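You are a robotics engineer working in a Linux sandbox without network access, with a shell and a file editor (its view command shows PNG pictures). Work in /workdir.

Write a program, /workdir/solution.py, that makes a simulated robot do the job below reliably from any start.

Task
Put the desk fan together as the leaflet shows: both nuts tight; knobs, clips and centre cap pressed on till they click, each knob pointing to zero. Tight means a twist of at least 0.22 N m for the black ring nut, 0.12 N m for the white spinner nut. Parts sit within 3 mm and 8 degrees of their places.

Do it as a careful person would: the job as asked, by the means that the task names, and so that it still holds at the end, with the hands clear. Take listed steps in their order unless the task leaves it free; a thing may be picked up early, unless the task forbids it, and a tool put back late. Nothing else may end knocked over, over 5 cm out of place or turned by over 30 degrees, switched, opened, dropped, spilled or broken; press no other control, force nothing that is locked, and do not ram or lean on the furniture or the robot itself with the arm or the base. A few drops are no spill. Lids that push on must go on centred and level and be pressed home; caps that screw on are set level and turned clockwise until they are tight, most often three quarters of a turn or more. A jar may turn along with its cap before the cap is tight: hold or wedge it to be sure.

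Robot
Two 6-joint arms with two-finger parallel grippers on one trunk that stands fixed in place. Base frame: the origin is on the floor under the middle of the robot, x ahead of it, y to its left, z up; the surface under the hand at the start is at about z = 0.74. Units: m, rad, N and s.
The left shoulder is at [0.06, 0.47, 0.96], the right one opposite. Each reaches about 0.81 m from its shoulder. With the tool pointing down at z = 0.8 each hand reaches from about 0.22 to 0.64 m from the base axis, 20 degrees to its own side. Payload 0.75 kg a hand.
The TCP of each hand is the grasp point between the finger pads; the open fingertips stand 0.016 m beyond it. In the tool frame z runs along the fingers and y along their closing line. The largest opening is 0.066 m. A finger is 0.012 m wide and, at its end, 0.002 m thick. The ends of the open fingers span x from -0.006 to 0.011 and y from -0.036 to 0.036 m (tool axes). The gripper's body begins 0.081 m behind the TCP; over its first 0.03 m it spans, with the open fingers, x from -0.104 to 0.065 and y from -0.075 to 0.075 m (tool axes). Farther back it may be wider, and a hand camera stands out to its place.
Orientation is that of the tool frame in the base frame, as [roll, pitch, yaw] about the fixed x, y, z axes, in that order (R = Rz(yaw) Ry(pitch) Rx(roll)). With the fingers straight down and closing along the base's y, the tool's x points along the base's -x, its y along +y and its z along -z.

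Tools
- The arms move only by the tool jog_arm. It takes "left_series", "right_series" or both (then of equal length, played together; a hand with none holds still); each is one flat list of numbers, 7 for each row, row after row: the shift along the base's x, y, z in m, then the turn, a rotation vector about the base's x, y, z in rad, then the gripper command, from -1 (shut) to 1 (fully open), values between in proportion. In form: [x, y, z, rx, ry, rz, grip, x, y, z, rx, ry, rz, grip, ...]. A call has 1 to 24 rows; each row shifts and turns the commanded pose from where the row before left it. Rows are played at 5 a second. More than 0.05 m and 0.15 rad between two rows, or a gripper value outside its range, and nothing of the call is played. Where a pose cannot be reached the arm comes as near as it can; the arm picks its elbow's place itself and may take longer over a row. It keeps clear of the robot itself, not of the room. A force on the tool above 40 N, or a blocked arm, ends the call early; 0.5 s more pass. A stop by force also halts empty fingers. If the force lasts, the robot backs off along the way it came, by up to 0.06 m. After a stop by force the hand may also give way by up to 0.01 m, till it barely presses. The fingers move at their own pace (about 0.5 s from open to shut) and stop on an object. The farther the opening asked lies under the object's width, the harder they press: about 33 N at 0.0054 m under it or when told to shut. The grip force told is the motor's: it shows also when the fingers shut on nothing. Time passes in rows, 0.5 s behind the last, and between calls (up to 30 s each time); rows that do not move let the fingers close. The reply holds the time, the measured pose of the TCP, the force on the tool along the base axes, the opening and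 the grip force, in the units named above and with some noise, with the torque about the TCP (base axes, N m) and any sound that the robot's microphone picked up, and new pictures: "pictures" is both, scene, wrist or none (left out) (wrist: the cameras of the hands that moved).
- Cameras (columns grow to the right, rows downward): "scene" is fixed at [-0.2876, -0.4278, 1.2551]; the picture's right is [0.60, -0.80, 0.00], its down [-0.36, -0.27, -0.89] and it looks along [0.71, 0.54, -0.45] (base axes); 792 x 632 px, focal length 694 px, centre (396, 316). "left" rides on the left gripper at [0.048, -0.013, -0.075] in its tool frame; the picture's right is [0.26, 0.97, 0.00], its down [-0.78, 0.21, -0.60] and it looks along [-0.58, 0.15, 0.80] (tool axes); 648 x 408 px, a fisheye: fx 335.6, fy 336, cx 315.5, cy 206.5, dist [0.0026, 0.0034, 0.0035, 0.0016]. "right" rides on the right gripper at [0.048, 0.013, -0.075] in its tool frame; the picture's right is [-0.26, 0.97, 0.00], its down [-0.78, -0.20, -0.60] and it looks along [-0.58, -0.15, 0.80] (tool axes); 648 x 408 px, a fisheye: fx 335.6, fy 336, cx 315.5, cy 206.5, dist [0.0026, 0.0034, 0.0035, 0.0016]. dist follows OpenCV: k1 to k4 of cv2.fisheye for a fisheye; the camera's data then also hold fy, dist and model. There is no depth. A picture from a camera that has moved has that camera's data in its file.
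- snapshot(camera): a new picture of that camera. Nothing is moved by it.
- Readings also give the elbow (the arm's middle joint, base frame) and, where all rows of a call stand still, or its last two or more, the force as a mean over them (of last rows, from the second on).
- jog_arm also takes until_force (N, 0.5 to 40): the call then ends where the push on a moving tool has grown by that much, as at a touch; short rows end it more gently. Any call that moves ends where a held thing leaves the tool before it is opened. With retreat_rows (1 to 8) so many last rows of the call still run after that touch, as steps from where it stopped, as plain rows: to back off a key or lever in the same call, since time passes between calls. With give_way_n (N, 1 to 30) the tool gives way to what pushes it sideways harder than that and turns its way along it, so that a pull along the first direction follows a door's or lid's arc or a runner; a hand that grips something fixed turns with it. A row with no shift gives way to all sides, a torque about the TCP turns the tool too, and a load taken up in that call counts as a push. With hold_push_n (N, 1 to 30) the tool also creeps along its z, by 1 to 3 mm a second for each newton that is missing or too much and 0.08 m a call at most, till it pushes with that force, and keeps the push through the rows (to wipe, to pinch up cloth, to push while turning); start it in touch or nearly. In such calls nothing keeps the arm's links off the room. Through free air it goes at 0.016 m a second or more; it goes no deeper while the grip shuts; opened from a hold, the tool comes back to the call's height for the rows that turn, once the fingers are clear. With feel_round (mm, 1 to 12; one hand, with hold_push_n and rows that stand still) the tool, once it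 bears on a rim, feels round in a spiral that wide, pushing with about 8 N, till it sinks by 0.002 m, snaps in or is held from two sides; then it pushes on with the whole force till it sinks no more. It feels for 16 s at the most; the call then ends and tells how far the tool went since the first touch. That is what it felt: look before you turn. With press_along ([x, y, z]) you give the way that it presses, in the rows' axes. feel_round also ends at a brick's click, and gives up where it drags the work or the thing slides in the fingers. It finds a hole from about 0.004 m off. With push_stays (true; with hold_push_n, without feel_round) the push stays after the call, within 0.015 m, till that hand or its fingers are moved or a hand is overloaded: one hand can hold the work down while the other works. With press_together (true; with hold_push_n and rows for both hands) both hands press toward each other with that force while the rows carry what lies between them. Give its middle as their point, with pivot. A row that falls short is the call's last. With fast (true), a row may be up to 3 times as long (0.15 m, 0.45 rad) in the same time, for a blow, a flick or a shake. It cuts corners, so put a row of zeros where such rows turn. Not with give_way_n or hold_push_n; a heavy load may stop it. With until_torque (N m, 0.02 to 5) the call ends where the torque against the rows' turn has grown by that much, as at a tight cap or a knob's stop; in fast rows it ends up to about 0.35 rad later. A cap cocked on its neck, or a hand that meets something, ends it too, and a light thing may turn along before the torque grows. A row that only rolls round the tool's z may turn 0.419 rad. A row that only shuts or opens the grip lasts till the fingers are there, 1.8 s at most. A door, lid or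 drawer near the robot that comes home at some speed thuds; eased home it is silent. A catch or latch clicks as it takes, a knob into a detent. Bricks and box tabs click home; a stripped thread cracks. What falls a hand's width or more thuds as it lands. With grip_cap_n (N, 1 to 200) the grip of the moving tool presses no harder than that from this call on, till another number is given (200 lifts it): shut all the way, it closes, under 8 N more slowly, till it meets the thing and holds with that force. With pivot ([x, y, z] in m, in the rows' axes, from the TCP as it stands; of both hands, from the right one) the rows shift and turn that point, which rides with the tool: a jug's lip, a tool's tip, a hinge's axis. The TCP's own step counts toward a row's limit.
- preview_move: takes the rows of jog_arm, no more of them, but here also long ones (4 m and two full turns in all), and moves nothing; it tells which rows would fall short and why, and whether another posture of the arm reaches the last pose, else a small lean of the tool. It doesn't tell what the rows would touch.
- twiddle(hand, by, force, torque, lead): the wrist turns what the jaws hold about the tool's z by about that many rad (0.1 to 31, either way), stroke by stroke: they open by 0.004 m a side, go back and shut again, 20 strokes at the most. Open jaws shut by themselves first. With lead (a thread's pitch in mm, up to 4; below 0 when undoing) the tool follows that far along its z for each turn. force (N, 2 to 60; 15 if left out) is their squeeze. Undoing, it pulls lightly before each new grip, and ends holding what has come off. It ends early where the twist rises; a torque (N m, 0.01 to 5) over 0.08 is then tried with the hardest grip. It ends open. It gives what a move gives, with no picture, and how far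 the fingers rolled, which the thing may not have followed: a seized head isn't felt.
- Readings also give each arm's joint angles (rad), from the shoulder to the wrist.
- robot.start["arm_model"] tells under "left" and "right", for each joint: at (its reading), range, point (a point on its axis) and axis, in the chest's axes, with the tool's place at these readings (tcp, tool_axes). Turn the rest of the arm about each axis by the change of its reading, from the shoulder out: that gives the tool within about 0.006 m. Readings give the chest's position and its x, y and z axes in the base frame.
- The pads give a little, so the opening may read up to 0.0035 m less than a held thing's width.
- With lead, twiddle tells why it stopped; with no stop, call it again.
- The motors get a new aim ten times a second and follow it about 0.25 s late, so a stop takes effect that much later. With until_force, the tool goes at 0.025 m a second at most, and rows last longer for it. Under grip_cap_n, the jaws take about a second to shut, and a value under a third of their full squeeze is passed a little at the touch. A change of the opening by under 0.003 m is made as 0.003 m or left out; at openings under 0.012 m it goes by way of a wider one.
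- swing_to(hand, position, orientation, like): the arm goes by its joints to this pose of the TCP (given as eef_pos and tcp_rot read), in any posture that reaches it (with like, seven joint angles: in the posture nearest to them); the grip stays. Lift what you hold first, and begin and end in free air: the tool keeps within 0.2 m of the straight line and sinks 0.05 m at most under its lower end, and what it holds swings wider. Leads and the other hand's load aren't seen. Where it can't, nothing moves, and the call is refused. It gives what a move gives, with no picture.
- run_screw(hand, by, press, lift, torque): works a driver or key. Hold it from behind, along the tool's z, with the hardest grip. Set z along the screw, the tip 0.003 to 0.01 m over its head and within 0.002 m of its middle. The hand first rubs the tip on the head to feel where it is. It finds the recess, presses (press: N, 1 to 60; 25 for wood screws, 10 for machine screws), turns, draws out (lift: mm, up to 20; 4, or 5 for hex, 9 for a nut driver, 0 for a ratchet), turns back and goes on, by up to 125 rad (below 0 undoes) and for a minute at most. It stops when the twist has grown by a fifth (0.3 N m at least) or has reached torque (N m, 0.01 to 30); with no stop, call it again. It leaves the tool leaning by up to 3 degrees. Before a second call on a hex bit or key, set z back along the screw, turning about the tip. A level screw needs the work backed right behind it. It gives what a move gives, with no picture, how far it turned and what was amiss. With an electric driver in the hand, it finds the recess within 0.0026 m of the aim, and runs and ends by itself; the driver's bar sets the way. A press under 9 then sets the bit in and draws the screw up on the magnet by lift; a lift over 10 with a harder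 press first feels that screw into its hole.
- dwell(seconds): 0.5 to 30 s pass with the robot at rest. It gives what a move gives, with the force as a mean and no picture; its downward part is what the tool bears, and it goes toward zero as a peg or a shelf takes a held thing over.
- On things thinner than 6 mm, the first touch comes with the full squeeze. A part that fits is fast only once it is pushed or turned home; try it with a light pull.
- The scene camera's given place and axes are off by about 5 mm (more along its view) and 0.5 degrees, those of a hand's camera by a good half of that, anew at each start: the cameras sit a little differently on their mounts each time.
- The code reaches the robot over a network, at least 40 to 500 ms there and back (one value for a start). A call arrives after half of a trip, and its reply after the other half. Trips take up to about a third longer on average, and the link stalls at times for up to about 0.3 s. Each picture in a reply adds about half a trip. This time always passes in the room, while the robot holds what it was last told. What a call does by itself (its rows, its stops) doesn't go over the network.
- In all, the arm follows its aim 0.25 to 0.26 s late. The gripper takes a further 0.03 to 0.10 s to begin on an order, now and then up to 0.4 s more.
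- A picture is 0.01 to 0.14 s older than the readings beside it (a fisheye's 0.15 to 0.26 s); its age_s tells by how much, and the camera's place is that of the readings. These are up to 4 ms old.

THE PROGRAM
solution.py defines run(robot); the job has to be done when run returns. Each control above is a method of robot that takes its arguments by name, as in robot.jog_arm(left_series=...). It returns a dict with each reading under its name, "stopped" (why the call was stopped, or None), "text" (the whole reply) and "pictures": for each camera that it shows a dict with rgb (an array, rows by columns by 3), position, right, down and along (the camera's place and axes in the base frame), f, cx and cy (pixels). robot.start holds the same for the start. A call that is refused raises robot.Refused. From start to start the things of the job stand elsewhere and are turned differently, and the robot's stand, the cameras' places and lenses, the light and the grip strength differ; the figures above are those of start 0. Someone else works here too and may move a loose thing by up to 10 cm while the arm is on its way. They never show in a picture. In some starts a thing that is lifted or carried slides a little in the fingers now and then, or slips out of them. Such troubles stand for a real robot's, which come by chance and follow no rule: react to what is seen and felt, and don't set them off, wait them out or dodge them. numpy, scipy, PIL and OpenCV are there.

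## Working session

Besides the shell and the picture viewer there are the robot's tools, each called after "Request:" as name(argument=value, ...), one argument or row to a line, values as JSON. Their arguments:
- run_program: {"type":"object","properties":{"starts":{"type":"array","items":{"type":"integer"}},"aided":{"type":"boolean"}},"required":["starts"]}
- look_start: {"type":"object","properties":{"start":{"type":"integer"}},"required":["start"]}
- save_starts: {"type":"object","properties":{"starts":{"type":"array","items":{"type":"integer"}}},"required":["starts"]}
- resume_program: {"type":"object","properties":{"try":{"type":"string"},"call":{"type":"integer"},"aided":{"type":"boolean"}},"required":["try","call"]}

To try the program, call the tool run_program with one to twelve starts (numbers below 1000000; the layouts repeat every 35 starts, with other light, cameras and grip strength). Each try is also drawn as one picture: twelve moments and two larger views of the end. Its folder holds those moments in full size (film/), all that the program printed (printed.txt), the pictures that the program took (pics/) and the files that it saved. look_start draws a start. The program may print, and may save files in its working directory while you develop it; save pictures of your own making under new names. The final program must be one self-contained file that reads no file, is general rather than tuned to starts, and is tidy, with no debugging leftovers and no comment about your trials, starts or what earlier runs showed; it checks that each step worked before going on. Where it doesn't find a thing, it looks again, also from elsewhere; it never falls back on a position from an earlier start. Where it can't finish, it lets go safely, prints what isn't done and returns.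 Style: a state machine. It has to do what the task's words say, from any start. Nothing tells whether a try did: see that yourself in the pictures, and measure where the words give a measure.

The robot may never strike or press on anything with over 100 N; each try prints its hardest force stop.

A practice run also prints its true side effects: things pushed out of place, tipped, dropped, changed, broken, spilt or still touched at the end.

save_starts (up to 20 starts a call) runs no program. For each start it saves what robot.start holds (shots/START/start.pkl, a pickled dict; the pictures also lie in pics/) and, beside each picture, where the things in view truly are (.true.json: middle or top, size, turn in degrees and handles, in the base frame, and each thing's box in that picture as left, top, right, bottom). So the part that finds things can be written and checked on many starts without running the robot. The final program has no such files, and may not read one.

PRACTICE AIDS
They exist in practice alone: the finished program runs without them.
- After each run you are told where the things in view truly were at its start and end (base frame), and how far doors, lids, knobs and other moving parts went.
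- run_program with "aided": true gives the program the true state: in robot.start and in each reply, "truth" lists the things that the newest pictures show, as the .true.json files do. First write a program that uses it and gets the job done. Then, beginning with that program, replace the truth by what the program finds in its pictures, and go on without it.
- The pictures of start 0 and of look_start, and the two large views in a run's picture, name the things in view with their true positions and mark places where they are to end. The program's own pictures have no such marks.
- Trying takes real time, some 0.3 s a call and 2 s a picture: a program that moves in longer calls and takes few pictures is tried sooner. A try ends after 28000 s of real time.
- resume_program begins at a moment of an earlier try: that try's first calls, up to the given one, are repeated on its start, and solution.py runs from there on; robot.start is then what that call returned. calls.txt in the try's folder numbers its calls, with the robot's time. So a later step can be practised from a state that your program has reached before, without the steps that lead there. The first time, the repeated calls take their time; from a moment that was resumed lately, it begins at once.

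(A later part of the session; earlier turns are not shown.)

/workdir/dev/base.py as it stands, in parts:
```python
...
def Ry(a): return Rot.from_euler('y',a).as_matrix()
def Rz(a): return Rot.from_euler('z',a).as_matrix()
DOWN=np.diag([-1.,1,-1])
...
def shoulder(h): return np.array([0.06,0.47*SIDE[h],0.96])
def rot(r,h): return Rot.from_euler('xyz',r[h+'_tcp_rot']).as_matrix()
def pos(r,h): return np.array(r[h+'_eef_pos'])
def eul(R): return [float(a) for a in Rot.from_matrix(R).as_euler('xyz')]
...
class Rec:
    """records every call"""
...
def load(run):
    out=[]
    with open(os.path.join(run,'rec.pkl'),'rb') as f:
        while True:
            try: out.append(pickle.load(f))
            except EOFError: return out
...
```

View /workdir/view/a.jpg

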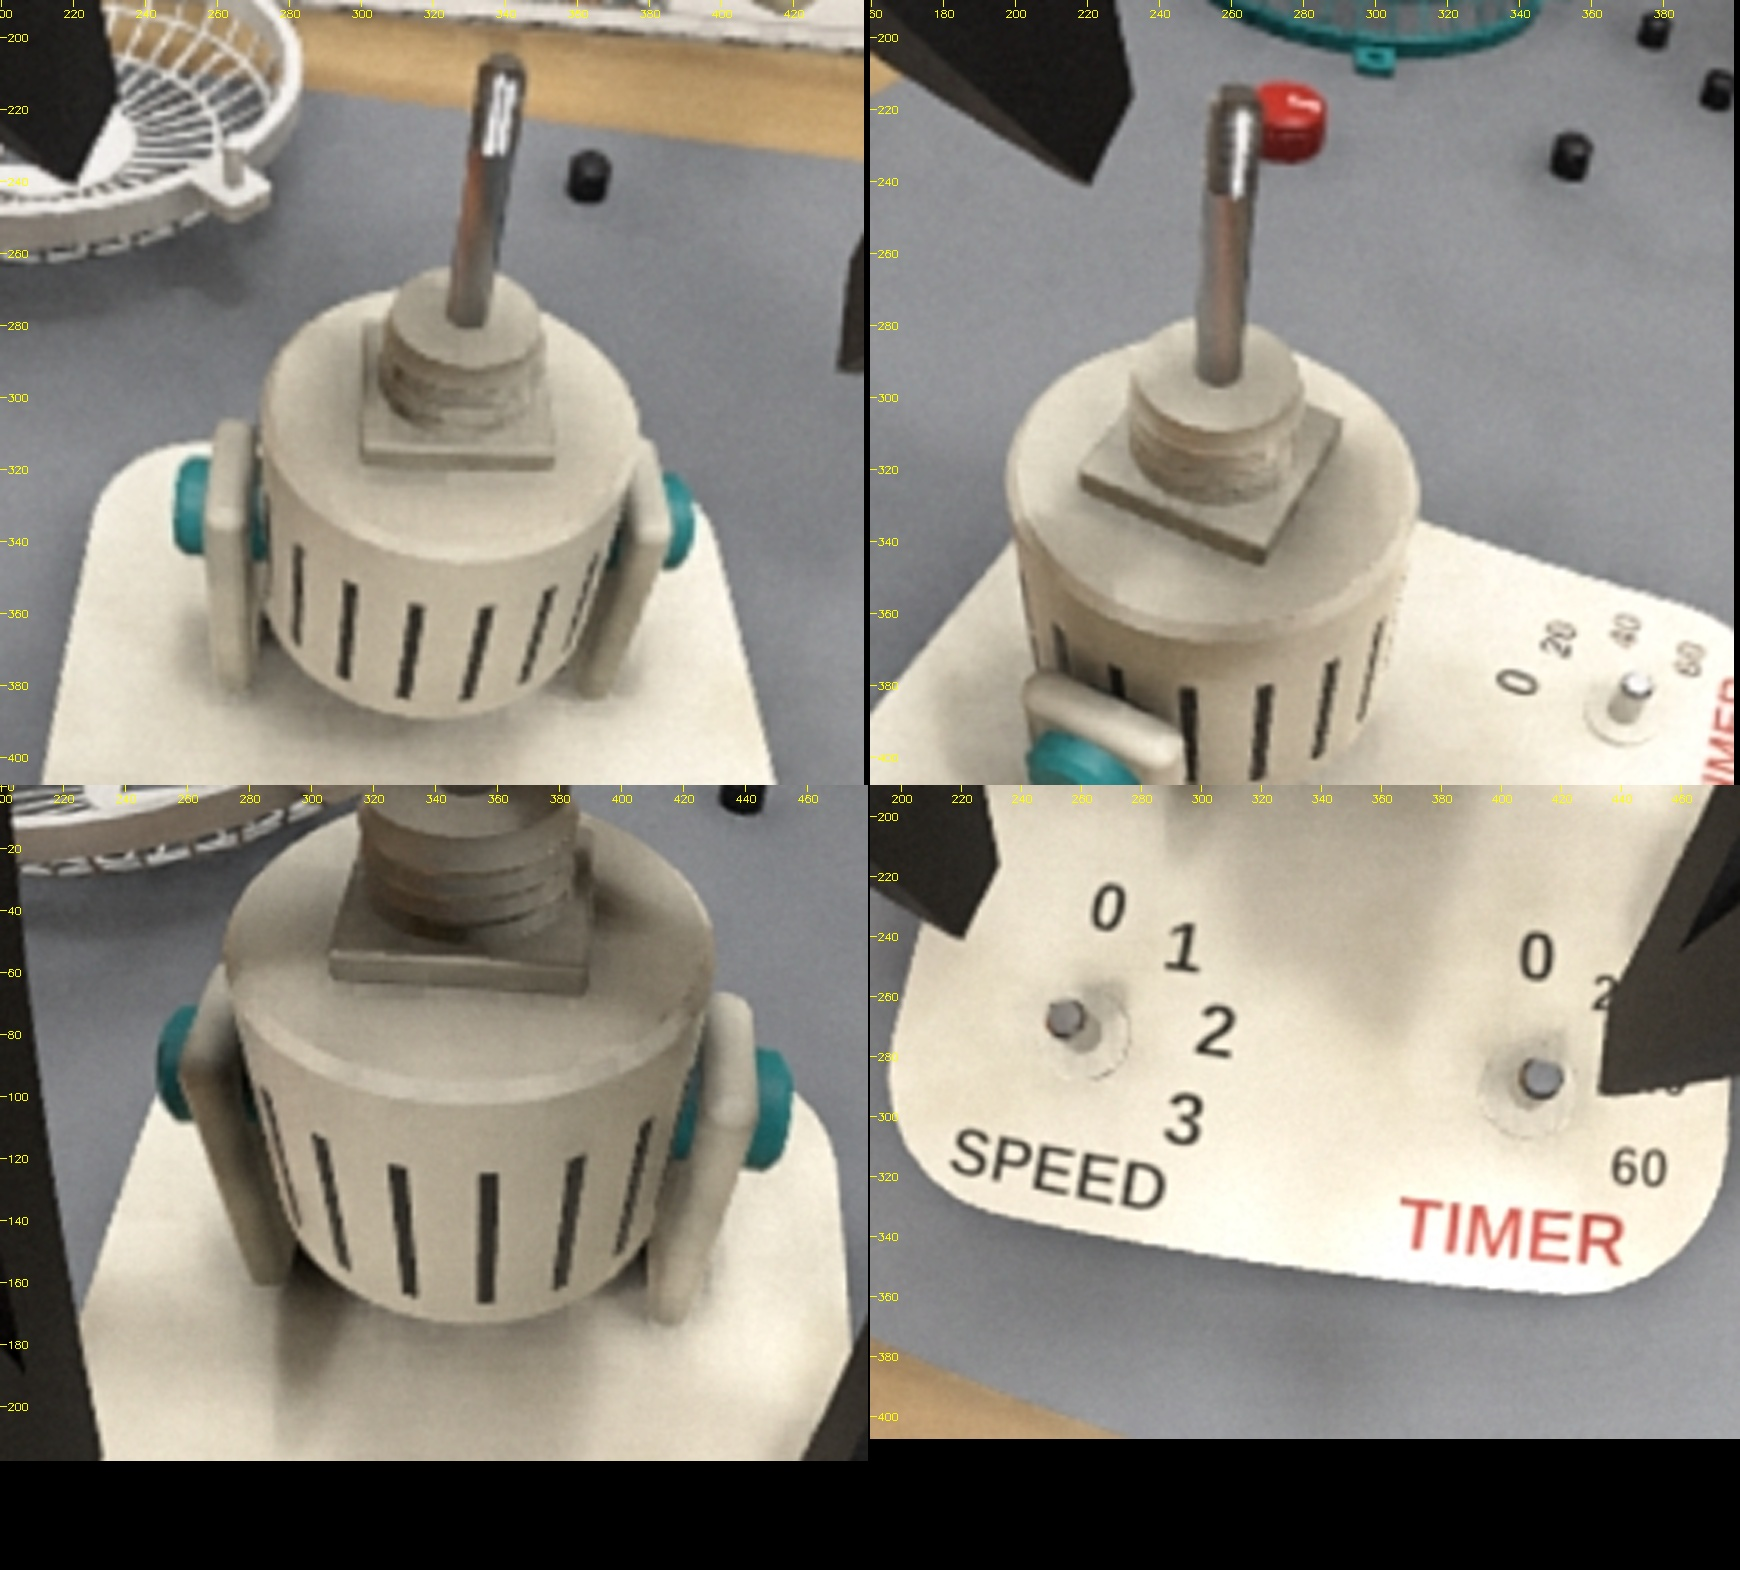

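```bash
cd /workdir; cat >> dev/base.py <<'E'
def rotvec(R): return Rot.from_matrix(R).as_rotvec()
def expm(v): return Rot.from_rotvec(v).as_matrix()
def extra(r):
    skip=('time_s','left_','right_','chest','stops so','left joints','right joints')
    return ' | '.join(l for l in r['text'].split('\n') if not l.startswith(skip))
class A:
    last=None
    def __init__(s,robot,h):
        s.robot=robot; s.h=h; s.g=1.0
        A.last=robot.start
    @property
    def p(s): return pos(A.last,s.h)
    @property
    def R(s): return rot(A.last,s.h)
    @property
    def F(s): return np.array(A.last[s.h+'_contact_force'])
    @property
    def gap(s): return A.last[s.h+'_finger_gap']
    def say(s,t=''):
        r=A.last;h=s.h
        print(f"[{s.robot.n}] {t} t={r['time_s']} p={r[h+'_eef_pos']} rot={np.round(rotvec(s.R@DOWN),3)} F={r[h+'_contact_force']} M={r[h+'_torque']} gap={r[h+'_finger_gap']} gf={r[h+'_gripper_force']} {extra(r)}")
    def jog(s,d=(0,0,0),w=(0,0,0),n=None,g=None,still=0,step=0.03,**kw):
        d=np.array(d,float); w=np.array(w,float)
        if g is not None: s.g=g
        if n is None: n=int(max(1,np.ceil(np.linalg.norm(d)/step),np.ceil(np.linalg.norm(w)/0.14)))
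        while n>0:
            k=min(n,24-still); 
            rows=[*map(float,d/n),*map(float,w/n),s.g]*k+([0,0,0,0,0,0,s.g]*still if k==n else [])
            d=d-d/n*k; w=w-w/n*k; n-=k
            A.last=s.robot.jog_arm(**{s.h+'_series':rows},**kw)
            if A.last['stopped']: break
        return A.last
    def to(s,p,R=None,tol=0.001,it=3,**kw):
        R=s.R if R is None else R
        for i in range(it):
            d=np.array(p)-s.p; w=rotvec(R@s.R.T)
            if np.linalg.norm(d)<tol and np.linalg.norm(w)<0.015: break
            s.jog(d,w,**kw)
            if A.last['stopped']: break
        return A.last
    def swing(s,p,R,**kw):
        A.last=s.robot.swing_to(hand=s.h,position=[float(x) for x in p],orientation=eul(R),**kw); return A.last
    def snap(s,cam=None):
        r=s.robot.snapshot(camera=cam or s.h); return r
    def call(s,name,**kw):
        A.last=getattr(s.robot,name)(**kw); return A.last
def gv(gap): return float(np.clip(gap/0.066*2-1,-1,1))
def truth(r,name): return [t for t in r.get('truth',[]) if t['name']==name]
E
cat > solution.py <<'E'
import sys; sys.path.insert(0,'/workdir/dev')
from base import *
def run(robot):
    robot=Rec(robot)
    L=A(robot,'left'); Rr=A(robot,'right')
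    st=truth(robot.start,'desk fan stand')[0]; c=np.array(st['centre']); yaw=np.radians(st['yaw'])
    Rr.swing([0.3,-0.35,1.05],DOWN)
    if c[1]>0.1:
        m=c+Rz(yaw)@np.array([0,0.02,0])
        R=Rz(yaw)@DOWN
        L.to([m[0],m[1],0.96],R); L.say('above'); L.snap()
        L.to([m[0],m[1],0.84],R,until_force=25); L.say('down'); L.snap()
        L.jog(g=-1,n=4); L.say('grip'); L.snap()
        L.call('dwell',seconds=1); L.say('dwell')
        for k in range(5):
            L.jog((0,0,0.01),still=2); L.say('lift'); print(truth(L.snap('scene'),'desk fan stand'))
        L.snap()
        L.jog((0.0,0.02,0),(0,0,0.4)); L.say('turn'); print(truth(L.snap('scene'),'desk fan stand'))
        L.jog((0,0,-0.05),step=0.01); L.say('down'); print(truth(L.snap('scene'),'desk fan stand'))
        L.jog(g=1,n=3); L.jog((0,0,0.12)); print(truth(L.snap('scene'),'desk fan stand'))
    else:
        for P in ([0.40,0.15,0.93],[0.36,0.0,0.93]):
            L.to(P,Rz(-0.8)@DOWN); L.say('at')
            for ax in range(6):
                for sgn,k in ((1,5),(-1,8),(1,5)):
                    for i in range(k):
                        d=np.zeros(6); d[ax]=sgn*(0.002 if ax<3 else 0.01)
                        L.jog(d[:3],d[3:]); print(ax,sgn,A.last['left_eef_pos'],np.round(rotvec(L.R@DOWN@Rz(0.8)),3),A.last['left_joint angles'],A.last['left_contact_force'],A.last['left_torque'])
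                    if ax==0 or ax==2: L.call('dwell',seconds=2); print('dwell',A.last['left_eef_pos'])
E
```

```text
(no output)
```

Request:
run_program(
  starts=[16,15],
  aided=true,
)

```text
start 16: the program ran to its end; ended at 41 s after 30 calls; force stops 2, the hardest at 51 N; side effects: none; picture: runs/006_start16/film.png
truly, at the start (base frame, m): desk fan stand middle [0.383, 0.113, 0.82], turned -83.0 degrees; small white guard middle [0.567, 0.243, 0.772], turned 100.0 degrees; hub spacer middle [0.438, 0.352, 0.752], turned 19.0 degrees; small orange propeller middle [0.316, 0.279, 0.758], turned -99.0 degrees; small teal guard middle [0.552, -0.215, 0.77], turned -104.0 degrees; black speed knob middle [0.296, -0.194, 0.756], turned 180.0 degrees; red timer knob middle [0.507, -0.079, 0.756], turned 103.0 degrees; black ring nut middle [0.638, 0.43, 0.751], turned -84.0 degrees; white spinner nut middle [0.308, 0.429, 0.755], turned -144.0 degrees; rim clip middle [0.43, -0.24, 0.754], turned 139.0 degrees; rim clip middle [0.587, 0.08, 0.754], turned -156.0 degrees; rim clip middle [0.425, -0.124, 0.754], turned -3.0 degrees; rim clip middle [0.394, -0.207, 0.754], turned -175.0 degrees; centre cap middle [0.271, -0.245, 0.753], turned 24.0 degrees; grey work board middle [0.452, 0.05, 0.744], turned -90.0 degrees
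truly, at the end (base frame, m): desk fan stand middle [0.369, 0.123, 0.82], turned -60.0 degrees; small white guard middle [0.567, 0.243, 0.772], turned 100.0 degrees; hub spacer middle [0.438, 0.352, 0.752], turned 18.0 degrees; small orange propeller middle [0.316, 0.279, 0.758], turned -99.0 degrees; small teal guard middle [0.552, -0.215, 0.77], turned -104.0 degrees; black speed knob middle [0.296, -0.194, 0.756], turned 180.0 degrees; red timer knob middle [0.507, -0.079, 0.756], turned 103.0 degrees; black ring nut middle [0.638, 0.43, 0.751], turned -84.0 degrees; white spinner nut middle [0.308, 0.429, 0.755], turned -144.0 degrees; rim clip middle [0.43, -0.24, 0.754], turned 139.0 degrees; rim clip middle [0.587, 0.08, 0.754], turned -156.0 degrees; rim clip middle [0.425, -0.124, 0.754], turned -3.0 degrees; rim clip middle [0.394, -0.207, 0.754], turned -175.0 degrees; centre cap middle [0.271, -0.245, 0.753], turned 24.0 degrees; grey work board middle [0.452, 0.05, 0.744], turned -90.0 degrees; leaflet middle [0.804, 0.056, 0.873], turned -84.0 degrees
0.14, -0.67, 0.06] gap=0.0538 gf=29.7 
[13] lift t=22.0 p=[0.4029, 0.1196, 0.8386] rot=[-0.     0.021 -1.453] F=[-2.4, 3.4, -8.1] M=[-0.14, -0.56, -0.05] gap=0.0538 gf=29.8 
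[{'name': 'desk fan stand', 'centre': [0.38, 0.117, 0.821], 'size': [0.124, 0.144, 0.144], 'yaw': -83.0, 'tilt': 1, 'foot_top_z': [0.748, 0.893]}]
[15] lift t=24.1 p=[0.4002, 0.1219, 0.8403] rot=[ 1.000e-03  4.500e-02 -1.448e+00] F=[-2.8, 4.4, -12.1] M=[-0.09, -0.42, -0.09] gap=0.0538 gf=30.0 
[{'name': 'desk fan stand', 'centre': [0.377, 0.119, 0.823], 'size': [0.124, 0.144, 0.144], 'yaw': -83.0, 'tilt': 2, 'foot_top_z': [0.749, 0.897]}]
[17] lift t=26.3 p=[0.3995, 0.1222, 0.8445] rot=[ 1.000e-03  5.700e-02 -1.448e+00] F=[0.3, 0.9, -13.7] M=[-0.1, -0.39, -0.07] gap=0.0538 gf=30.1 
[{'name': 'desk fan stand', 'centre': [0.376, 0.12, 0.827], 'size': [0.124, 0.144, 0.144], 'yaw': -83.0, 'tilt': 2, 'foot_top_z': [0.752, 0.903]}]
[19] lift t=28.4 p=[0.3992, 0.1225, 0.8494] rot=[ 0.004  0.068 -1.447] F=[2.6, -2.5, -14.7] M=[-0.12, -0.37, -0.03] gap=0.0538 gf=29.7 
[{'name': 'desk fan stand', 'centre': [0.376, 0.12, 0.832], 'size': [0.124, 0.144, 0.144], 'yaw': -83.0, 'tilt': 3, 'foot_top_z': [0.756, 0.909]}]
[21] lift t=30.6 p=[0.3991, 0.1224, 0.8544] rot=[ 0.005  0.077 -1.447] F=[5.1, -5.2, -17.2] M=[-0.13, -0.37, -0.03] gap=0.0538 gf=30.1 
[{'name': 'desk fan stand', 'centre': [0.376, 0.12, 0.838], 'size': [0.124, 0.144, 0.144], 'yaw': -83.0, 'tilt': 3, 'foot_top_z': [0.76, 0.915]}]
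[24] turn t=33.5 p=[0.3931, 0.1365, 0.84] rot=[ 0.025  0.101 -1.092] F=[-6.7, 5.3, -3.1] M=[-0.05, -0.5, 0.01] gap=0.0538 gf=29.3 stopped in row 3 (left hand): the force on the tool passed its limit at 40 N (the readings are from after the stop); the commanded pose is now the measured one
[{'name': 'desk fan stand', 'centre': [0.372, 0.126, 0.823], 'size': [0.124, 0.144, 0.144], 'yaw': -62.0, 'tilt': 2, 'foot_top_z': [0.748, 0.897]}]
[26] down t=36.0 p=[0.3917, 0.1312, 0.8329] rot=[ 0.015  0.08  -1.107] F=[-3.0, 3.6, -7.6] M=[-0.12, -0.35, 0.01] gap=0.0544 gf=29.9 stopped in row 5 (left hand): the force on the tool passed its limit at 51 N (the readings are from after the stop); the commanded pose is now the measured one
[{'name': 'desk fan stand', 'centre': [0.369, 0.123, 0.82], 'size': [0.124, 0.144, 0.144], 'yaw': -60.0, 'tilt': 0, 'foot_top_z': [0.748, 0.892]}]
[{'name': 'desk fan stand', 'centre': [0.369, 0.123, 0.82], 'size': [0.124, 0.144, 0.144], 'yaw': -60.0, 'tilt': 0, 'foot_top_z': [0.748, 0.892]}]

start 15: the program ran to its end; ended at 241 s after 234 calls; force stops 0; side effects: none; picture: runs/006_start15/film.png
truly, at the start (base frame, m): desk fan stand middle [0.421, 0.072, 0.82], turned -81.0 degrees; small white guard middle [0.532, 0.255, 0.772], turned -90.0 degrees; hub spacer middle [0.307, 0.451, 0.744], turned -92.0 degrees; small orange propeller middle [0.331, 0.269, 0.758], turned 123.0 degrees; small teal guard middle [0.539, -0.132, 0.77], turned 22.0 degrees; black speed knob middle [0.606, 0.113, 0.756], turned -85.0 degrees; red timer knob middle [0.412, -0.348, 0.753], turned -48.0 degrees; black ring nut middle [0.577, 0.418, 0.753], turned 34.0 degrees; white spinner nut middle [0.271, 0.151, 0.753], turned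 115.0 degrees; rim clip middle [0.413, -0.055, 0.754], turned 92.0 degrees; rim clip middle [0.402, -0.201, 0.754], turned -76.0 degrees; rim clip middle [0.293, -0.165, 0.754], turned 166.0 degrees; rim clip middle [0.555, -0.301, 0.754], turned -162.0 degrees; centre cap middle [0.506, -0.328, 0.755], turned 52.0 degrees; grey work board middle [0.452, 0.05, 0.744], turned -90.0 degrees
truly, at the end (base frame, m): desk fan stand middle [0.421, 0.072, 0.82], turned -81.0 degrees; small white guard middle [0.532, 0.255, 0.772], turned -90.0 degrees; hub spacer middle [0.307, 0.451, 0.744], turned -92.0 degrees; small orange propeller middle [0.331, 0.269, 0.758], turned 123.0 degrees; small teal guard middle [0.539, -0.132, 0.77], turned 22.0 degrees; black speed knob middle [0.606, 0.113, 0.756], turned -85.0 degrees; red timer knob middle [0.412, -0.348, 0.753], turned -48.0 degrees; black ring nut middle [0.577, 0.418, 0.753], turned 34.0 degrees; white spinner nut middle [0.271, 0.151, 0.753], turned 115.0 degrees; rim clip middle [0.413, -0.055, 0.754], turned 92.0 degrees; rim clip middle [0.402, -0.201, 0.754], turned -76.0 degrees; rim clip middle [0.293, -0.165, 0.754], turned 166.0 degrees; rim clip middle [0.555, -0.301, 0.754], turned -162.0 degrees; centre cap middle [0.506, -0.328, 0.755], turned 52.0 degrees; grey work board middle [0.452, 0.05, 0.744], turned -90.0 degrees; leaflet middle [0.787, 0.076, 0.873], turned -92.0 degrees
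656, 0.005, 1.669, 0.19] [-8.8, 14.4, -3.2] [-0.15, -0.16, 0.02]
5 1 [0.3644, 0.0027, 0.9345] [0.021 0.021 0.   ] [0.991, 0.848, 0.0, 0.654, 0.005, 1.67, 0.192] [-1.0, 0.4, 0.9] [0.21, 0.1, -0.01]
5 1 [0.3645, 0.0023, 0.9327] [0.02  0.02  0.014] [0.991, 0.848, 0.0, 0.66, 0.005, 1.662, 0.204] [5.0, -8.9, 3.3] [0.26, 0.08, -0.01]
5 1 [0.3643, 0.0026, 0.9308] [0.022 0.02  0.024] [0.991, 0.848, 0.0, 0.665, 0.005, 1.658, 0.216] [6.1, -9.4, 3.4] [0.23, 0.09, 0.01]
5 1 [0.3642, 0.0027, 0.9307] [0.022 0.02  0.028] [0.991, 0.848, 0.0, 0.667, 0.005, 1.656, 0.22] [6.8, -9.4, 2.4] [0.21, 0.07, -0.02]
5 1 [0.3642, 0.0028, 0.9305] [0.023 0.021 0.042] [0.991, 0.848, 0.0, 0.667, 0.005, 1.656, 0.232] [2.5, -4.6, 0.4] [0.02, -0.04, 0.01]
5 -1 [0.3646, 0.0031, 0.9305] [0.023 0.021 0.04 ] [0.991, 0.848, 0.0, 0.668, 0.005, 1.656, 0.232] [-3.6, 3.7, -2.1] [-0.03, -0.08, 0.01]
5 -1 [0.365, 0.003, 0.9305] [0.023 0.021 0.034] [0.99, 0.848, 0.0, 0.667, 0.005, 1.658, 0.223] [-5.7, 7.8, -3.1] [-0.19, -0.18, -0.01]
5 -1 [0.365, 0.003, 0.9306] [0.022 0.023 0.021] [0.99, 0.848, 0.0, 0.667, 0.005, 1.658, 0.211] [-2.0, 1.0, -0.8] [-0.04, -0.08, -0.01]
5 -1 [0.365, 0.0029, 0.9306] [0.023 0.021 0.012] [0.99, 0.848, 0.0, 0.667, 0.005, 1.658, 0.202] [-0.9, 2.7, -0.8] [-0.04, -0.12, 0.04]
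5 -1 [0.3651, 0.0029, 0.9306] [0.023 0.021 0.005] [0.99, 0.848, 0.0, 0.667, 0.007, 1.658, 0.195] [-1.2, 2.7, -0.3] [0.01, -0.09, -0.01]
5 -1 [0.3651, 0.0029, 0.9306] [ 0.022  0.022 -0.007] [0.99, 0.848, 0.0, 0.667, 0.007, 1.658, 0.183] [-1.2, 2.9, -1.1] [-0.03, -0.09, 0.03]
5 -1 [0.3651, 0.0029, 0.9307] [ 0.023  0.021 -0.015] [0.99, 0.848, 0.0, 0.667, 0.007, 1.658, 0.175] [-1.9, 2.0, -1.1] [-0.02, -0.03, 0.0]
5 -1 [0.3651, 0.0029, 0.9307] [ 0.021  0.022 -0.028] [0.99, 0.848, 0.0, 0.667, 0.007, 1.658, 0.164] [-0.6, 2.3, -0.7] [-0.01, -0.09, 0.02]
5 1 [0.3651, 0.0029, 0.9307] [ 0.021  0.022 -0.026] [0.99, 0.848, 0.0, 0.667, 0.007, 1.658, 0.164] [-1.8, 2.4, 0.0] [-0.05, -0.07, -0.01]
5 1 [0.3651, 0.0029, 0.9307] [ 0.023  0.021 -0.012] [0.99, 0.848, 0.0, 0.667, 0.007, 1.658, 0.178] [-1.2, 1.6, -0.4] [0.0, -0.07, -0.01]
5 1 [0.3652, 0.0029, 0.9308] [ 0.022  0.022 -0.007] [0.99, 0.848, 0.0, 0.667, 0.007, 1.658, 0.183] [-1.6, 2.5, -0.4] [0.0, -0.11, 0.0]
5 1 [0.3651, 0.003, 0.9308] [0.023 0.021 0.005] [0.99, 0.848, 0.0, 0.667, 0.007, 1.658, 0.195] [-4.1, 7.3, -2.2] [-0.15, -0.2, -0.07]
5 1 [0.365, 0.0031, 0.9309] [0.024 0.023 0.011] [0.99, 0.848, 0.0, 0.665, 0.007, 1.66, 0.202] [-3.7, 7.8, -3.3] [-0.2, -0.17, 0.01]
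```

```bash
cd /workdir; head -5 runs/006_start16/printed.txt; python3 - <<'E'
import sys; sys.path.insert(0,'/workdir/dev')
from base import *
L=load('runs/006_start15')
cmd=np.zeros(6); p0=None
for i,(n,kw,r,tag) in enumerate(L[2:80]):
    if n=='jog_arm':
        rows=np.array(kw['left_series']).reshape(-1,7); cmd+=rows[:,:6].sum(0)
    p=pos(r,'left')
    if i<3: p0=p-cmd[:3]
    print(i,n[:3],np.round((cmd[:3]+p0-[0.4,0.15,0.93])*1000,1),np.round((p-[0.4,0.15,0.93])*1000,1),np.round(rotvec(rot(r,'left')@DOWN@Rz(0.8)),3),np.array(r['left_joint angles'])[[0,1,3,5]],r['left_contact_force'])
E
```

```text
[4] above t=7.2 p=[0.4035, 0.1151, 0.9559] rot=[ 2.000e-03  1.000e-03 -1.446e+00] F=[-1.4, 1.5, 0.2] M=[-0.17, -0.07, 0.03] gap=0.0661 gf=0.1 
[8] down t=15.5 p=[0.4015, 0.1155, 0.8383] rot=[-0.005  0.    -1.445] F=[-6.6, 6.5, 1.2] M=[-0.07, -0.15, -0.04] gap=0.0661 gf=0.0 
[10] grip t=18.0 p=[0.4048, 0.1172, 0.8382] rot=[-0.003 -0.    -1.44 ] F=[-6.5, 7.1, 0.7] M=[-0.15, -0.67, 0.14] gap=0.0538 gf=29.9 
[12] dwell t=20.5 p=[0.4048, 0.1172, 0.8382] rot=[-0.003 -0.    -1.442] F=[-5.4, 5.6, 1.2] M=[-0.14, -0.67, 0.06] gap=0.0538 gf=29.7 
[13] lift t=22.0 p=[0.4029, 0.1196, 0.8386] rot=[-0.     0.021 -1.453] F=[-2.4, 3.4, -8.1] M=[-0.14, -0.56, -0.05] gap=0.0538 gf=29.8 
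0 jog [-1.6 -0.3  5.6] [-1.6 -0.3  5.6] [-0.012  0.01   0.006] [0.75  0.414 1.41  1.316] [1.2, -1.4, 3.7]
1 jog [1.1 0.9 0.5] [1.1 0.9 0.5] [-0.005  0.    -0.003] [0.75  0.422 1.415 1.302] [1.4, -1.1, 3.7]
2 jog [ 0.5  0.6 -1.1] [ 0.5  0.6 -1.1] [-0.001 -0.002 -0.003] [0.754 0.424 1.417 1.299] [0.1, -0.4, 3.7]
3 jog [ 2.5  0.6 -1.1] [ 0.6  0.7 -2.7] [ 0.001  0.002 -0.003] [0.754 0.428 1.419 1.299] [-2.8, 3.0, 0.7]
4 jog [ 4.5  0.6 -1.1] [ 0.3  0.8 -4.8] [ 0.005  0.004 -0.003] [0.754 0.433 1.417 1.3  ] [-7.9, 6.7, -1.8]
5 jog [ 6.5  0.6 -1.1] [ 2.2  0.6 -5.4] [ 0.007  0.006 -0.003] [0.75  0.438 1.41  1.302] [-7.3, 6.9, -1.3]
6 jog [ 8.5  0.6 -1.1] [ 4.7  0.2 -5.5] [ 0.005  0.005 -0.005] [0.747 0.445 1.398 1.306] [-7.4, 6.3, -2.2]
7 jog [10.5  0.6 -1.1] [ 6.8  0.1 -5.4] [ 0.005  0.005 -0.005] [0.745 0.45  1.391 1.309] [-7.7, 6.9, -1.5]
8 dwe [10.5  0.6 -1.1] [ 7.1  0.  -5.2] [ 0.004  0.003 -0.005] [0.745 0.45  1.389 1.309] [-7.1, 6.0, -0.6]
9 jog [ 8.5  0.6 -1.1] [ 7.2 -0.1 -5.2] [ 0.004  0.003 -0.005] [0.745 0.45  1.389 1.309] [-0.7, 0.5, 0.7]
10 jog [ 6.5  0.6 -1.1] [ 6.3  0.4 -6.2] [ 0.007  0.006 -0.005] [0.745 0.45  1.393 1.309] [4.3, -4.2, 1.3]
11 jog [ 4.5  0.6 -1.1] [ 4.3  0.8 -7.9] [ 0.01   0.009 -0.005] [0.747 0.45  1.398 1.307] [4.6, -2.9, -0.3]
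12 jog [ 2.5  0.6 -1.1] [ 2.6  0.  -9. ] [ 0.012  0.012 -0.003] [0.752 0.45  1.403 1.307] [6.5, -6.2, 0.5]
13 jog [ 0.5  0.6 -1.1] [  0.1   1.1 -11.9] [ 0.018  0.019 -0.003] [0.754 0.45  1.414 1.306] [7.4, -7.9, 0.6]
14 jog [-1.5  0.6 -1.1] [ -2.    1.  -13.4] [ 0.02   0.022 -0.003] [0.756 0.45  1.419 1.304] [8.9, -8.0, -0.5]
15 jog [-3.5  0.6 -1.1] [ -4.    0.9 -13.9] [ 0.02   0.022 -0.003] [0.759 0.445 1.428 1.299] [8.9, -8.2, 0.4]
16 jog [-5.5  0.6 -1.1] [ -5.9   0.9 -13.7] [ 0.02   0.022 -0.003] [0.763 0.44  1.435 1.297] [8.2, -9.3, -0.9]
17 dwe [-5.5  0.6 -1.1] [ -6.3   1.1 -13.3] [ 0.019  0.021 -0.003] [0.763 0.438 1.438 1.295] [7.8, -7.1, -1.0]
18 jog [-3.5  0.6 -1.1] [ -6.3   1.1 -13.2] [ 0.019  0.021 -0.003] [0.763 0.438 1.438 1.295] [1.9, -1.5, -1.8]
19 jog [-1.5  0.6 -1.1] [ -6.1   1.2 -13. ] [ 0.019  0.021 -0.003] [0.763 0.438 1.436 1.295] [-1.4, 0.1, -2.8]
20 jog [ 0.5  0.6 -1.1] [ -4.1   0.8 -11.1] [ 0.015  0.015 -0.003] [0.761 0.438 1.431 1.295] [-3.5, 3.4, -3.2]
21 jog [ 2.5  0.6 -1.1] [-1.3  0.9 -8.5] [ 0.011  0.012 -0.003] [0.756 0.438 1.422 1.3  ] [-5.4, 4.9, -2.5]
22 jog [ 4.5  0.6 -1.1] [ 0.2  0.5 -6.6] [ 0.009  0.008 -0.003] [0.754 0.438 1.415 1.302] [-6.6, 6.8, -2.6]
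23 dwe [ 4.5  0.6 -1.1] [ 0.5  0.3 -6.4] [ 0.009  0.008 -0.003] [0.754 0.438 1.412 1.304] [-5.8, 4.7, -0.6]
24 jog [ 4.5  2.6 -1.1] [ 1.8  1.6 -6.2] [ 0.009  0.008 -0.003] [0.75  0.438 1.412 1.304] [-2.7, 1.7, 0.3]
25 jog [ 4.5  4.6 -1.1] [ 3.   2.8 -6.3] [ 0.009  0.008 -0.003] [0.747 0.438 1.412 1.304] [2.3, -2.5, 1.9]
26 jog [ 4.5  6.6 -1.1] [ 1.9  4.9 -8.4] [ 0.013  0.014 -0.005] [0.745 0.438 1.421 1.302] [5.1, -5.9, 2.4]
27 jog [ 4.5  8.6 -1.1] [  2.    6.6 -10.4] [ 0.014  0.016 -0.005] [0.742 0.438 1.426 1.3  ] [7.2, -5.9, 1.4]
28 jog [ 4.5 10.6 -1.1] [  2.    8.8 -12.1] [ 0.018  0.019 -0.005] [0.738 0.438 1.435 1.297] [7.2, -8.4, 0.3]
29 jog [ 4.5  8.6 -1.1] [  1.9   9.  -12.2] [ 0.018  0.019 -0.005] [0.738 0.438 1.435 1.297] [5.6, -4.6, 0.0]
30 jog [ 4.5  6.6 -1.1] [  1.9   9.  -12. ] [ 0.018  0.019 -0.005] [0.738 0.436 1.435 1.297] [-1.7, 2.0, -2.8]
31 jog [ 4.5  4.6 -1.1] [ 2.6  6.8 -9.6] [ 0.013  0.014 -0.005] [0.74  0.436 1.426 1.299] [-5.2, 5.0, -2.7]
32 jog [ 4.5  2.6 -1.1] [ 2.7  4.9 -7.8] [ 0.011  0.012 -0.005] [0.744 0.436 1.421 1.3  ] [-5.9, 5.3, -3.2]
33 jog [ 4.5  0.6 -1.1] [ 2.9  2.8 -6. ] [ 0.007  0.007 -0.005] [0.747 0.436 1.414 1.302] [-7.3, 7.8, -2.1]
34 jog [ 4.5 -1.4 -1.1] [ 2.2  1.  -5.9] [ 0.007  0.007 -0.005] [0.75  0.44  1.41  1.304] [-7.7, 7.6, -0.7]
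35 jog [ 4.5 -3.4 -1.1] [ 2.5 -1.2 -5.8] [ 0.008  0.007 -0.003] [0.754 0.445 1.401 1.307] [-7.8, 6.3, -1.0]
36 jog [ 4.5 -5.4 -1.1] [ 3.2 -3.1 -5.8] [ 0.007  0.006 -0.003] [0.756 0.45  1.391 1.311] [-7.6, 7.7, -1.9]
37 jog [ 4.5 -3.4 -1.1] [ 3.3 -3.2 -5.8] [ 0.007  0.006 -0.003] [0.756 0.45  1.389 1.311] [-0.5, 1.9, 0.8]
38 jog [ 4.5 -1.4 -1.1] [ 3.  -2.9 -6.2] [ 0.008  0.007 -0.003] [0.756 0.452 1.391 1.311] [3.8, -3.8, 2.6]
39 jog [ 4.5  0.6 -1.1] [ 2.5 -1.1 -8.1] [ 0.012  0.012 -0.003] [0.754 0.45  1.398 1.311] [5.3, -5.4, 1.4]
40 jog [ 4.5  2.6 -1.1] [ 2.5  0.9 -9.6] [ 0.015  0.014 -0.003] [0.75  0.45  1.403 1.309] [5.9, -6.5, 0.6]
41 jog [ 4.5  4.6 -1.1] [  2.1   3.3 -11.9] [ 0.017  0.02  -0.005] [0.747 0.45  1.412 1.306] [8.6, -7.3, 0.5]
42 jog [4.5 4.6 0.9] [  2.1   3.4 -11.9] [ 0.017  0.02  -0.005] [0.747 0.45  1.412 1.306] [6.6, -5.4, -1.7]
43 jog [4.5 4.6 2.9] [  1.9   3.7 -11.7] [ 0.019  0.021 -0.005] [0.747 0.45  1.412 1.307] [4.0, -4.1, -2.1]
44 jog [4.5 4.6 4.9] [  1.2   4.3 -11.2] [ 0.021  0.023 -0.005] [0.747 0.449 1.412 1.312] [2.8, -3.9, -4.1]
45 jog [4.5 4.6 6.9] [  0.6   5.  -10.4] [ 0.025  0.027 -0.005] [0.747 0.449 1.412 1.319] [1.9, -1.5, -4.4]
46 jog [4.5 4.6 8.9] [ 0.2  5.3 -8.5] [ 0.026  0.028 -0.005] [0.747 0.445 1.408 1.326] [0.6, -0.8, -5.4]
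47 dwe [4.5 4.6 8.9] [ 0.6  5.3 -7.3] [ 0.024  0.025 -0.005] [0.747 0.443 1.407 1.326] [0.9, -0.9, -3.9]
48 jog [4.5 4.6 6.9] [ 0.7  5.2 -7. ] [ 0.024  0.025 -0.005] [0.747 0.443 1.407 1.326] [3.0, -3.0, -1.9]
49 jog [4.5 4.6 4.9] [ 1.1  4.8 -6.8] [ 0.021  0.023 -0.005] [0.747 0.443 1.407 1.325] [3.1, -3.1, -0.4]
50 jog [4.5 4.6 2.9] [ 2.3  3.9 -6.4] [ 0.017  0.019 -0.005] [0.747 0.443 1.407 1.318] [3.7, -3.6, -0.7]
51 jog [4.5 4.6 0.9] [ 2.8  3.1 -7. ] [ 0.014  0.013 -0.005] [0.747 0.443 1.408 1.311] [6.0, -5.4, 0.9]
52 jog [ 4.5  4.6 -1.1] [ 2.5  3.4 -8.2] [ 0.013  0.011 -0.005] [0.747 0.443 1.414 1.306] [6.1, -5.3, 1.6]
53 jog [ 4.5  4.6 -3.1] [  2.4   3.6 -10. ] [ 0.013  0.011 -0.005] [0.747 0.442 1.419 1.299] [4.6, -5.5, 1.2]
54 jog [ 4.5  4.6 -5.1] [  2.8   3.3 -10.1] [ 0.01   0.009 -0.005] [0.745 0.442 1.419 1.295] [4.4, -3.9, 1.5]
55 jog [ 4.5  4.6 -7.1] [  2.7   3.4 -11.8] [ 0.008  0.009 -0.005] [0.745 0.442 1.426 1.286] [4.6, -3.5, 2.5]
56 dwe [ 4.5  4.6 -7.1] [  2.5   3.6 -12.2] [ 0.008  0.009 -0.005] [0.745 0.442 1.428 1.286] [2.7, -2.4, 0.8]
57 jog [ 4.5  4.6 -5.1] [  2.5   3.7 -12.2] [ 0.008  0.009 -0.005] [0.745 0.442 1.428 1.286] [1.5, -1.5, -1.0]
58 jog [ 4.5  4.6 -3.1] [  2.    4.4 -12.1] [ 0.013  0.013 -0.005] [0.745 0.442 1.428 1.29 ] [0.1, 0.0, -1.4]
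59 jog [ 4.5  4.6 -1.1] [  1.2   5.  -12.1] [ 0.016  0.014 -0.005] [0.745 0.442 1.428 1.295] [-1.1, 1.8, -2.6]
60 jog [4.5 4.6 0.9] [  0.7   5.6 -11.3] [ 0.018  0.019 -0.003] [0.745 0.442 1.426 1.302] [-2.0, 1.5, -3.0]
61 jog [4.5 4.6 2.9] [ 1.   5.3 -9.8] [ 0.019  0.021 -0.005] [0.745 0.442 1.421 1.309] [-3.1, 1.7, -4.4]
62 dwe [4.5 4.6 2.9] [ 1.2  5.5 -8.8] [ 0.018  0.019 -0.005] [0.745 0.44  1.419 1.309] [-1.9, 0.4, -2.6]
63 jog [4.5 4.6 2.9] [ 0.9  6.1 -7.8] [ 0.023  0.02  -0.005] [0.745 0.44  1.415 1.318] [-3.2, 2.1, -3.0]
64 jog [4.5 4.6 2.9] [ 1.8  6.6 -5.2] [ 0.032  0.017 -0.005] [0.747 0.44  1.407 1.33 ] [-5.0, 5.0, -1.6]
65 jog [4.5 4.6 2.9] [ 2.1  5.7 -3.4] [ 0.037  0.009 -0.003] [0.752 0.44  1.4   1.335] [-3.7, 3.3, -1.6]
66 jog [4.5 4.6 2.9] [ 2.3  6.5 -1.9] [ 0.044  0.009 -0.001] [0.754 0.44  1.395 1.344] [-7.0, 5.9, -1.2]
67 jog [4.5 4.6 2.9] [ 2.1  6.2 -2.1] [ 0.052  0.007 -0.001] [0.757 0.445 1.389 1.351] [-7.1, 7.6, -1.3]
68 jog [4.5 4.6 2.9] [ 3.5  4.7 -2.2] [ 0.048  0.002 -0.   ] [0.757 0.449 1.382 1.347] [4.2, -3.1, 2.5]
69 jog [4.5 4.6 2.9] [ 2.8  4.1 -3.5] [ 0.044  0.007 -0.   ] [0.757 0.449 1.386 1.344] [5.1, -5.8, 1.3]
70 jog [4.5 4.6 2.9] [ 2.8  4.2 -3.6] [0.04  0.012 0.   ] [0.754 0.449 1.388 1.342] [5.0, -4.8, 1.7]
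71 jog [4.5 4.6 2.9] [ 2.5  3.4 -6.6] [0.03  0.014 0.   ] [0.752 0.449 1.398 1.326] [6.7, -6.9, 0.6]
72 jog [4.5 4.6 2.9] [ 3.4  3.6 -7.4] [0.02  0.017 0.   ] [0.745 0.449 1.401 1.319] [7.1, -6.9, 0.2]
73 jog [4.5 4.6 2.9] [ 2.1  3.5 -9.3] [ 0.014  0.016 -0.002] [0.745 0.445 1.412 1.307] [9.5, -7.6, -1.2]
74 jog [4.5 4.6 2.9] [ 2.4  3.8 -9.9] [ 0.006  0.017 -0.003] [0.742 0.442 1.421 1.297] [8.5, -8.8, 0.0]
75 jog [4.5 4.6 2.9] [ 2.6  2.9 -9.6] [-0.002  0.017 -0.003] [0.742 0.44  1.422 1.292] [8.0, -9.2, -0.7]
76 jog [4.5 4.6 2.9] [ 2.3  2.7 -9.5] [-0.004  0.018 -0.005] [0.742 0.44  1.422 1.292] [6.4, -5.6, -0.4]
77 jog [4.5 4.6 2.9] [ 1.7  3.6 -9.2] [ 0.001  0.02  -0.004] [0.742 0.438 1.422 1.297] [2.7, -2.4, -2.2]
```

```bash
cd /workdir; cat > dev/kin.py <<'E'
from base import *
L1,OFF,L2,L3=0.3,0.05955,0.3,0.2
def fk(h,q,frames=False):
    """q: waist, shoulder, elbow, roll, pitch, twist in a common sign convention"""
    R0=Rz(q[0]); o=shoulder(h)
    R1=R0@Ry(q[1]); e=o+R1@np.array([OFF,0,L1])
    R2=R1@Ry(q[2]); w=e+R2[:,2]*L2
    R3=R2@Rz(q[3]); R4=R3@Ry(q[4]); R=R4@Rz(q[5]); p=w+R[:,2]*L3
    if frames:
        ax=np.array([[0,0,1],R0[:,1],R0[:,1],R2[:,2],R3[:,1],R[:,2]]); pt=np.array([o,o,e,w,w,w])
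        return p,R,np.vstack([np.cross(ax,p-pt).T,ax.T])
    return p,R
def ik(h,p,R):
    w=p-R[:,2]*L3-shoulder(h); q0=np.arctan2(w[1],w[0]); r=np.hypot(w[0],w[1]); d=np.linalg.norm(w)
    a=np.hypot(L1,OFF); b0=np.arctan2(OFF,L1)
    bend=np.arccos(np.clip((d*d-a*a-L2*L2)/(2*a*L2),-1,1))
    q1=np.arctan2(r,w[2])-np.arctan2(L2*np.sin(bend),a+L2*np.cos(bend))-b0; q2=bend+b0
    M=(Rz(q0)@Ry(q1+q2)).T@R
    q4=np.arccos(np.clip(M[2,2],-1,1)); q3=np.arctan2(M[1,2],M[0,2]); q5=np.arctan2(M[2,1],-M[2,0])
    return np.array([q0,q1,q2,q3,q4,q5])
def qread(r,h):
    q=np.array(r[h+'_joint angles'])[[0,1,3,4,5,6]]
    return q*([-1,1,1,-1,1,-1] if h=='left' else 1)
E
python3 - <<'E'
import sys; sys.path.insert(0,'/workdir/dev')
from kin import *
np.set_printoptions(precision=4,suppress=True,linewidth=200)
L=load('runs/005_start16')
for n,kw,r,tag in L[:40:3]+L[58:]:
    if 'left_eef_pos' in r:
        for h in (('left','right') if n=='start' or tag.startswith('small teal') else ('left',)):
            p,R=fk(h,qread(r,h)); print(h,(p-pos(r,h))*1000,rotvec(R@rot(r,h).T),ik(h,pos(r,h),rot(r,h))-qread(r,h))
L=load('runs/006_start15')
h='left'
cp,cR=pos(L[0][2],h),rot(L[0][2],h)
D=[];F=[];Q=[];N=[]
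for n,kw,r,tag in L[1:]:
    if n=='jog_arm':
        for row in np.array(kw['left_series']).reshape(-1,7): cp=cp+row[:3]; cR=expm(row[3:6])@cR
    q=ik(h,pos(r,h),rot(r,h)); D.append(ik(h,cp,cR)-q); Q.append(q); F.append(np.r_[r['left_contact_force'],r['left_torque']]); N.append(n)
D=np.array(D);F=np.array(F);Q=np.array(Q)
import matplotlib
E
```

```text
left [ 0.1927  0.0665 -0.7348] [-0.0005  0.0005  0.0007] [-0.0007 -0.0002 -0.0022  0.0007  0.0024 -0.0001]
right [ 0.0905 -0.2954  0.0667] [-0.0004  0.0006 -0.0006] [ 0.0007  0.0001  0.0001 -0.0002 -0.0009  0.    ]
left [ 0.0884  0.3235 -0.6627] [0.0022 0.0004 0.0002] [-0.0001 -0.0012 -0.0004 -0.0013 -0.0002  0.0004]
left [-0.2579  0.1176 -0.6605] [-0.0003  0.0014  0.0003] [-0.0003 -0.0002 -0.0019  0.0013  0.0014 -0.0003]
left [ 0.0474 -0.1155  0.3001] [ 0.0004 -0.0015 -0.0029] [ 0.0007  0.0003  0.0006 -0.0015 -0.0002 -0.0018]
left [ 0.3292  0.3172 -0.163 ] [0.0002 0.0002 0.001 ] [-0.001  -0.0001 -0.0003  0.      0.0002  0.    ]
left [-0.1646 -0.1424 -0.0642] [-0.0009  0.001  -0.0012] [-0.0001  0.     -0.0003  0.0013  0.0003 -0.0015]
left [ 0.1601 -0.045   0.3526] [-0.0021 -0.0006 -0.0007] [-0.0005  0.0012 -0.0008  0.0009  0.0016 -0.0013]
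left [-0.1462  0.2877 -0.652 ] [ 0.0023 -0.0002 -0.0013] [ 0.0003 -0.0008 -0.0006 -0.0022  0.0002  0.0001]
left [ 0.0247 -0.1843 -0.4015] [-0.0002  0.0006 -0.0011] [-0.0003 -0.0012  0.0002  0.0021  0.0008 -0.0027]
left [-0.042   0.0736 -0.6527] [-0.0002  0.0003 -0.0012] [-0.0004 -0.0005 -0.0017 -0.0001  0.0027 -0.0005]
left [-0.2162  0.0222 -0.077 ] [ 0.0009 -0.0005 -0.0022] [ 0.0008  0.0008 -0.0018 -0.0015  0.0007 -0.0015]
left [-0.1618  0.2484 -0.3272] [ 0.0008  0.0005 -0.0014] [ 0.0001 -0.0002 -0.001  -0.0003  0.0002 -0.0012]
left [-0.4062  0.2833 -1.0022] [0.0015 0.002  0.    ] [ 0.     -0.0018 -0.0008  0.0006  0.0001 -0.0002]
left [-0.5315 -0.3254 -0.2938] [ 0.0008  0.001  -0.0032] [ 0.0013 -0.0012  0.001  -0.0001 -0.0013 -0.0017]
left [-0.3811 -0.3639 -0.1732] [-0.0007  0.0014 -0.003 ] [ 0.001   0.0005 -0.001   0.0007 -0.0009 -0.0019]
left [-0.3811 -0.4639 -0.3732] [-0.0007  0.0014 -0.003 ] [ 0.0014  0.0006 -0.0019  0.0007 -0.0002 -0.0015]
right [ 0.1545 -0.2845 -0.4947] [-0.0014 -0.0003  0.0008] [ 0.0001 -0.0008 -0.0003  0.0014  0.0006  0.0006]
left [-0.4811 -0.4639 -0.5732] [-0.0007  0.0014 -0.003 ] [ 0.0014  0.0011 -0.003   0.0007  0.0004 -0.0015]
right [ 0.0015 -0.4786  0.0162] [-0.0014 -0.0003  0.0008] [ 0.0003  0.0007 -0.0013  0.0014  0.0002  0.0007]
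left [-0.2514 -0.0814 -0.1045] [ 0.0012 -0.0005 -0.0025] [ 0.0014  0.0012 -0.0014 -0.0013  0.0007 -0.0015]
right [ 0.3022 -0.4964 -0.3169] [-0.0009 -0.0001 -0.0001] [ 0.0008 -0.0002 -0.0008  0.0008  0.0006  0.0009]
left [-0.1514 -0.1814 -0.3045] [ 0.0024  0.0011 -0.0025] [ 0.0028  0.0001 -0.0012 -0.0025  0.     -0.0004]
right [-0.6047 -0.0384 -0.4778] [-0.0013  0.0022  0.0015] [-0.0007 -0.0009 -0.0005 -0.0009 -0.001   0.0012]
left [-0.1364 -0.181  -0.0198] [ 0.0024  0.0001 -0.0025] [ 0.0028  0.0004 -0.0004 -0.0025 -0.     -0.0004]
left [-0.1364 -0.181  -0.1198] [ 0.0024  0.0001 -0.0025] [ 0.0028  0.0005 -0.0008 -0.0025  0.0003 -0.0004]
left [-0.3364 -0.2816 -0.2168] [ 0.0024  0.0011 -0.0025] [ 0.0032  0.0006 -0.0013 -0.0025 -0.0004 -0.    ]Traceback (most recent call last):
  File "<stdin>", line 18, in <module>
ModuleNotFoundError: No module named 'matplotlib'
```

```bash
cd /workdir; cat > dev/plot.py <<'E'
import numpy as np, cv2
COL=[(200,60,0),(0,0,220),(0,150,0),(150,0,150),(0,140,200),(90,90,90),(0,0,0),(200,200,0)]
def plot(series,w=900,h=220,title='',xs=None,dots=False):
    im=np.full((h,w,3),255,np.uint8)
    series=[np.asarray(s,float) for s in series]
    xs=[np.arange(len(s)) for s in series] if xs is None else [np.asarray(x,float) for x in xs]
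    lo=min(np.nanmin(s) for s in series); hi=max(np.nanmax(s) for s in series)+1e-12
    x0=min(x.min() for x in xs); x1=max(x.max() for x in xs)+1e-12
    X=lambda x:60+(x-x0)/(x1-x0)*(w-70); Y=lambda y:h-18-(y-lo)/(hi-lo)*(h-34)
    for y in np.linspace(lo,hi,5): cv2.line(im,(60,int(Y(y))),(w,int(Y(y))),(225,225,225)); cv2.putText(im,f'{y:.4g}',(0,int(Y(y))+4),0,0.38,(0,0,0))
    for x in np.linspace(x0,x1,6): cv2.putText(im,f'{x:.4g}',(int(X(x))-20,h-3),0,0.38,(0,0,0))
    if lo<0<hi: cv2.line(im,(60,int(Y(0))),(w,int(Y(0))),(150,150,150))
    for k,(x,s) in enumerate(zip(xs,series)):
        P=np.c_[X(x),Y(s)]; P=P[np.isfinite(P).all(1)].astype(np.int32)
        if dots:
            for p in P: cv2.circle(im,tuple(map(int,p)),2,COL[k%8],-1)
        else: cv2.polylines(im,[P],False,COL[k%8],1,cv2.LINE_AA)
    cv2.putText(im,title,(70,11),0,0.45,(0,0,0)); return im
E
python3 - <<'E'
import sys; sys.path.insert(0,'/workdir/dev')
from kin import *
from plot import *
np.set_printoptions(precision=4,suppress=True,linewidth=200)
L=load('runs/006_start15')
h='left'
cp,cR=pos(L[0][2],h),rot(L[0][2],h)
D=[];F=[];Q=[];N=[]
for n,kw,r,tag in L[1:]:
    if n=='jog_arm':
        for row in np.array(kw['left_series']).reshape(-1,7): cp=cp+row[:3]; cR=expm(row[3:6])@cR
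    q=ik(h,pos(r,h),rot(r,h)); D.append(ik(h,cp,cR)-q); Q.append(q); F.append(np.r_[r['left_contact_force'],r['left_torque']]); N.append(n)
D=np.array(D);F=np.array(F);Q=np.array(Q)
T=np.array([fk(h,q,True)[2].T@f for q,f in zip(Q,F)])
ims=[]
for j in range(6):
    ims.append(np.hstack([plot([D[:,j]],title=f'cmd-q joint {j}',w=700,h=170),plot([T[:,j]],title='JtF',w=700,h=170),plot([T[:,j]],xs=[D[:,j]],dots=True,w=300,h=170)]))
    print(j,np.polyfit(D[:,j],T[:,j],1))
cv2.imwrite('view/a.png',np.vstack(ims))
E
```

```text
0 [-8.9789 -0.0843]
1 [39.4282  0.4959]
2 [-174.8222   -1.9088]
3 [-7.3808  0.084 ]
4 [134.7859  -0.3611]
5 [-0.7104 -0.0092]
```

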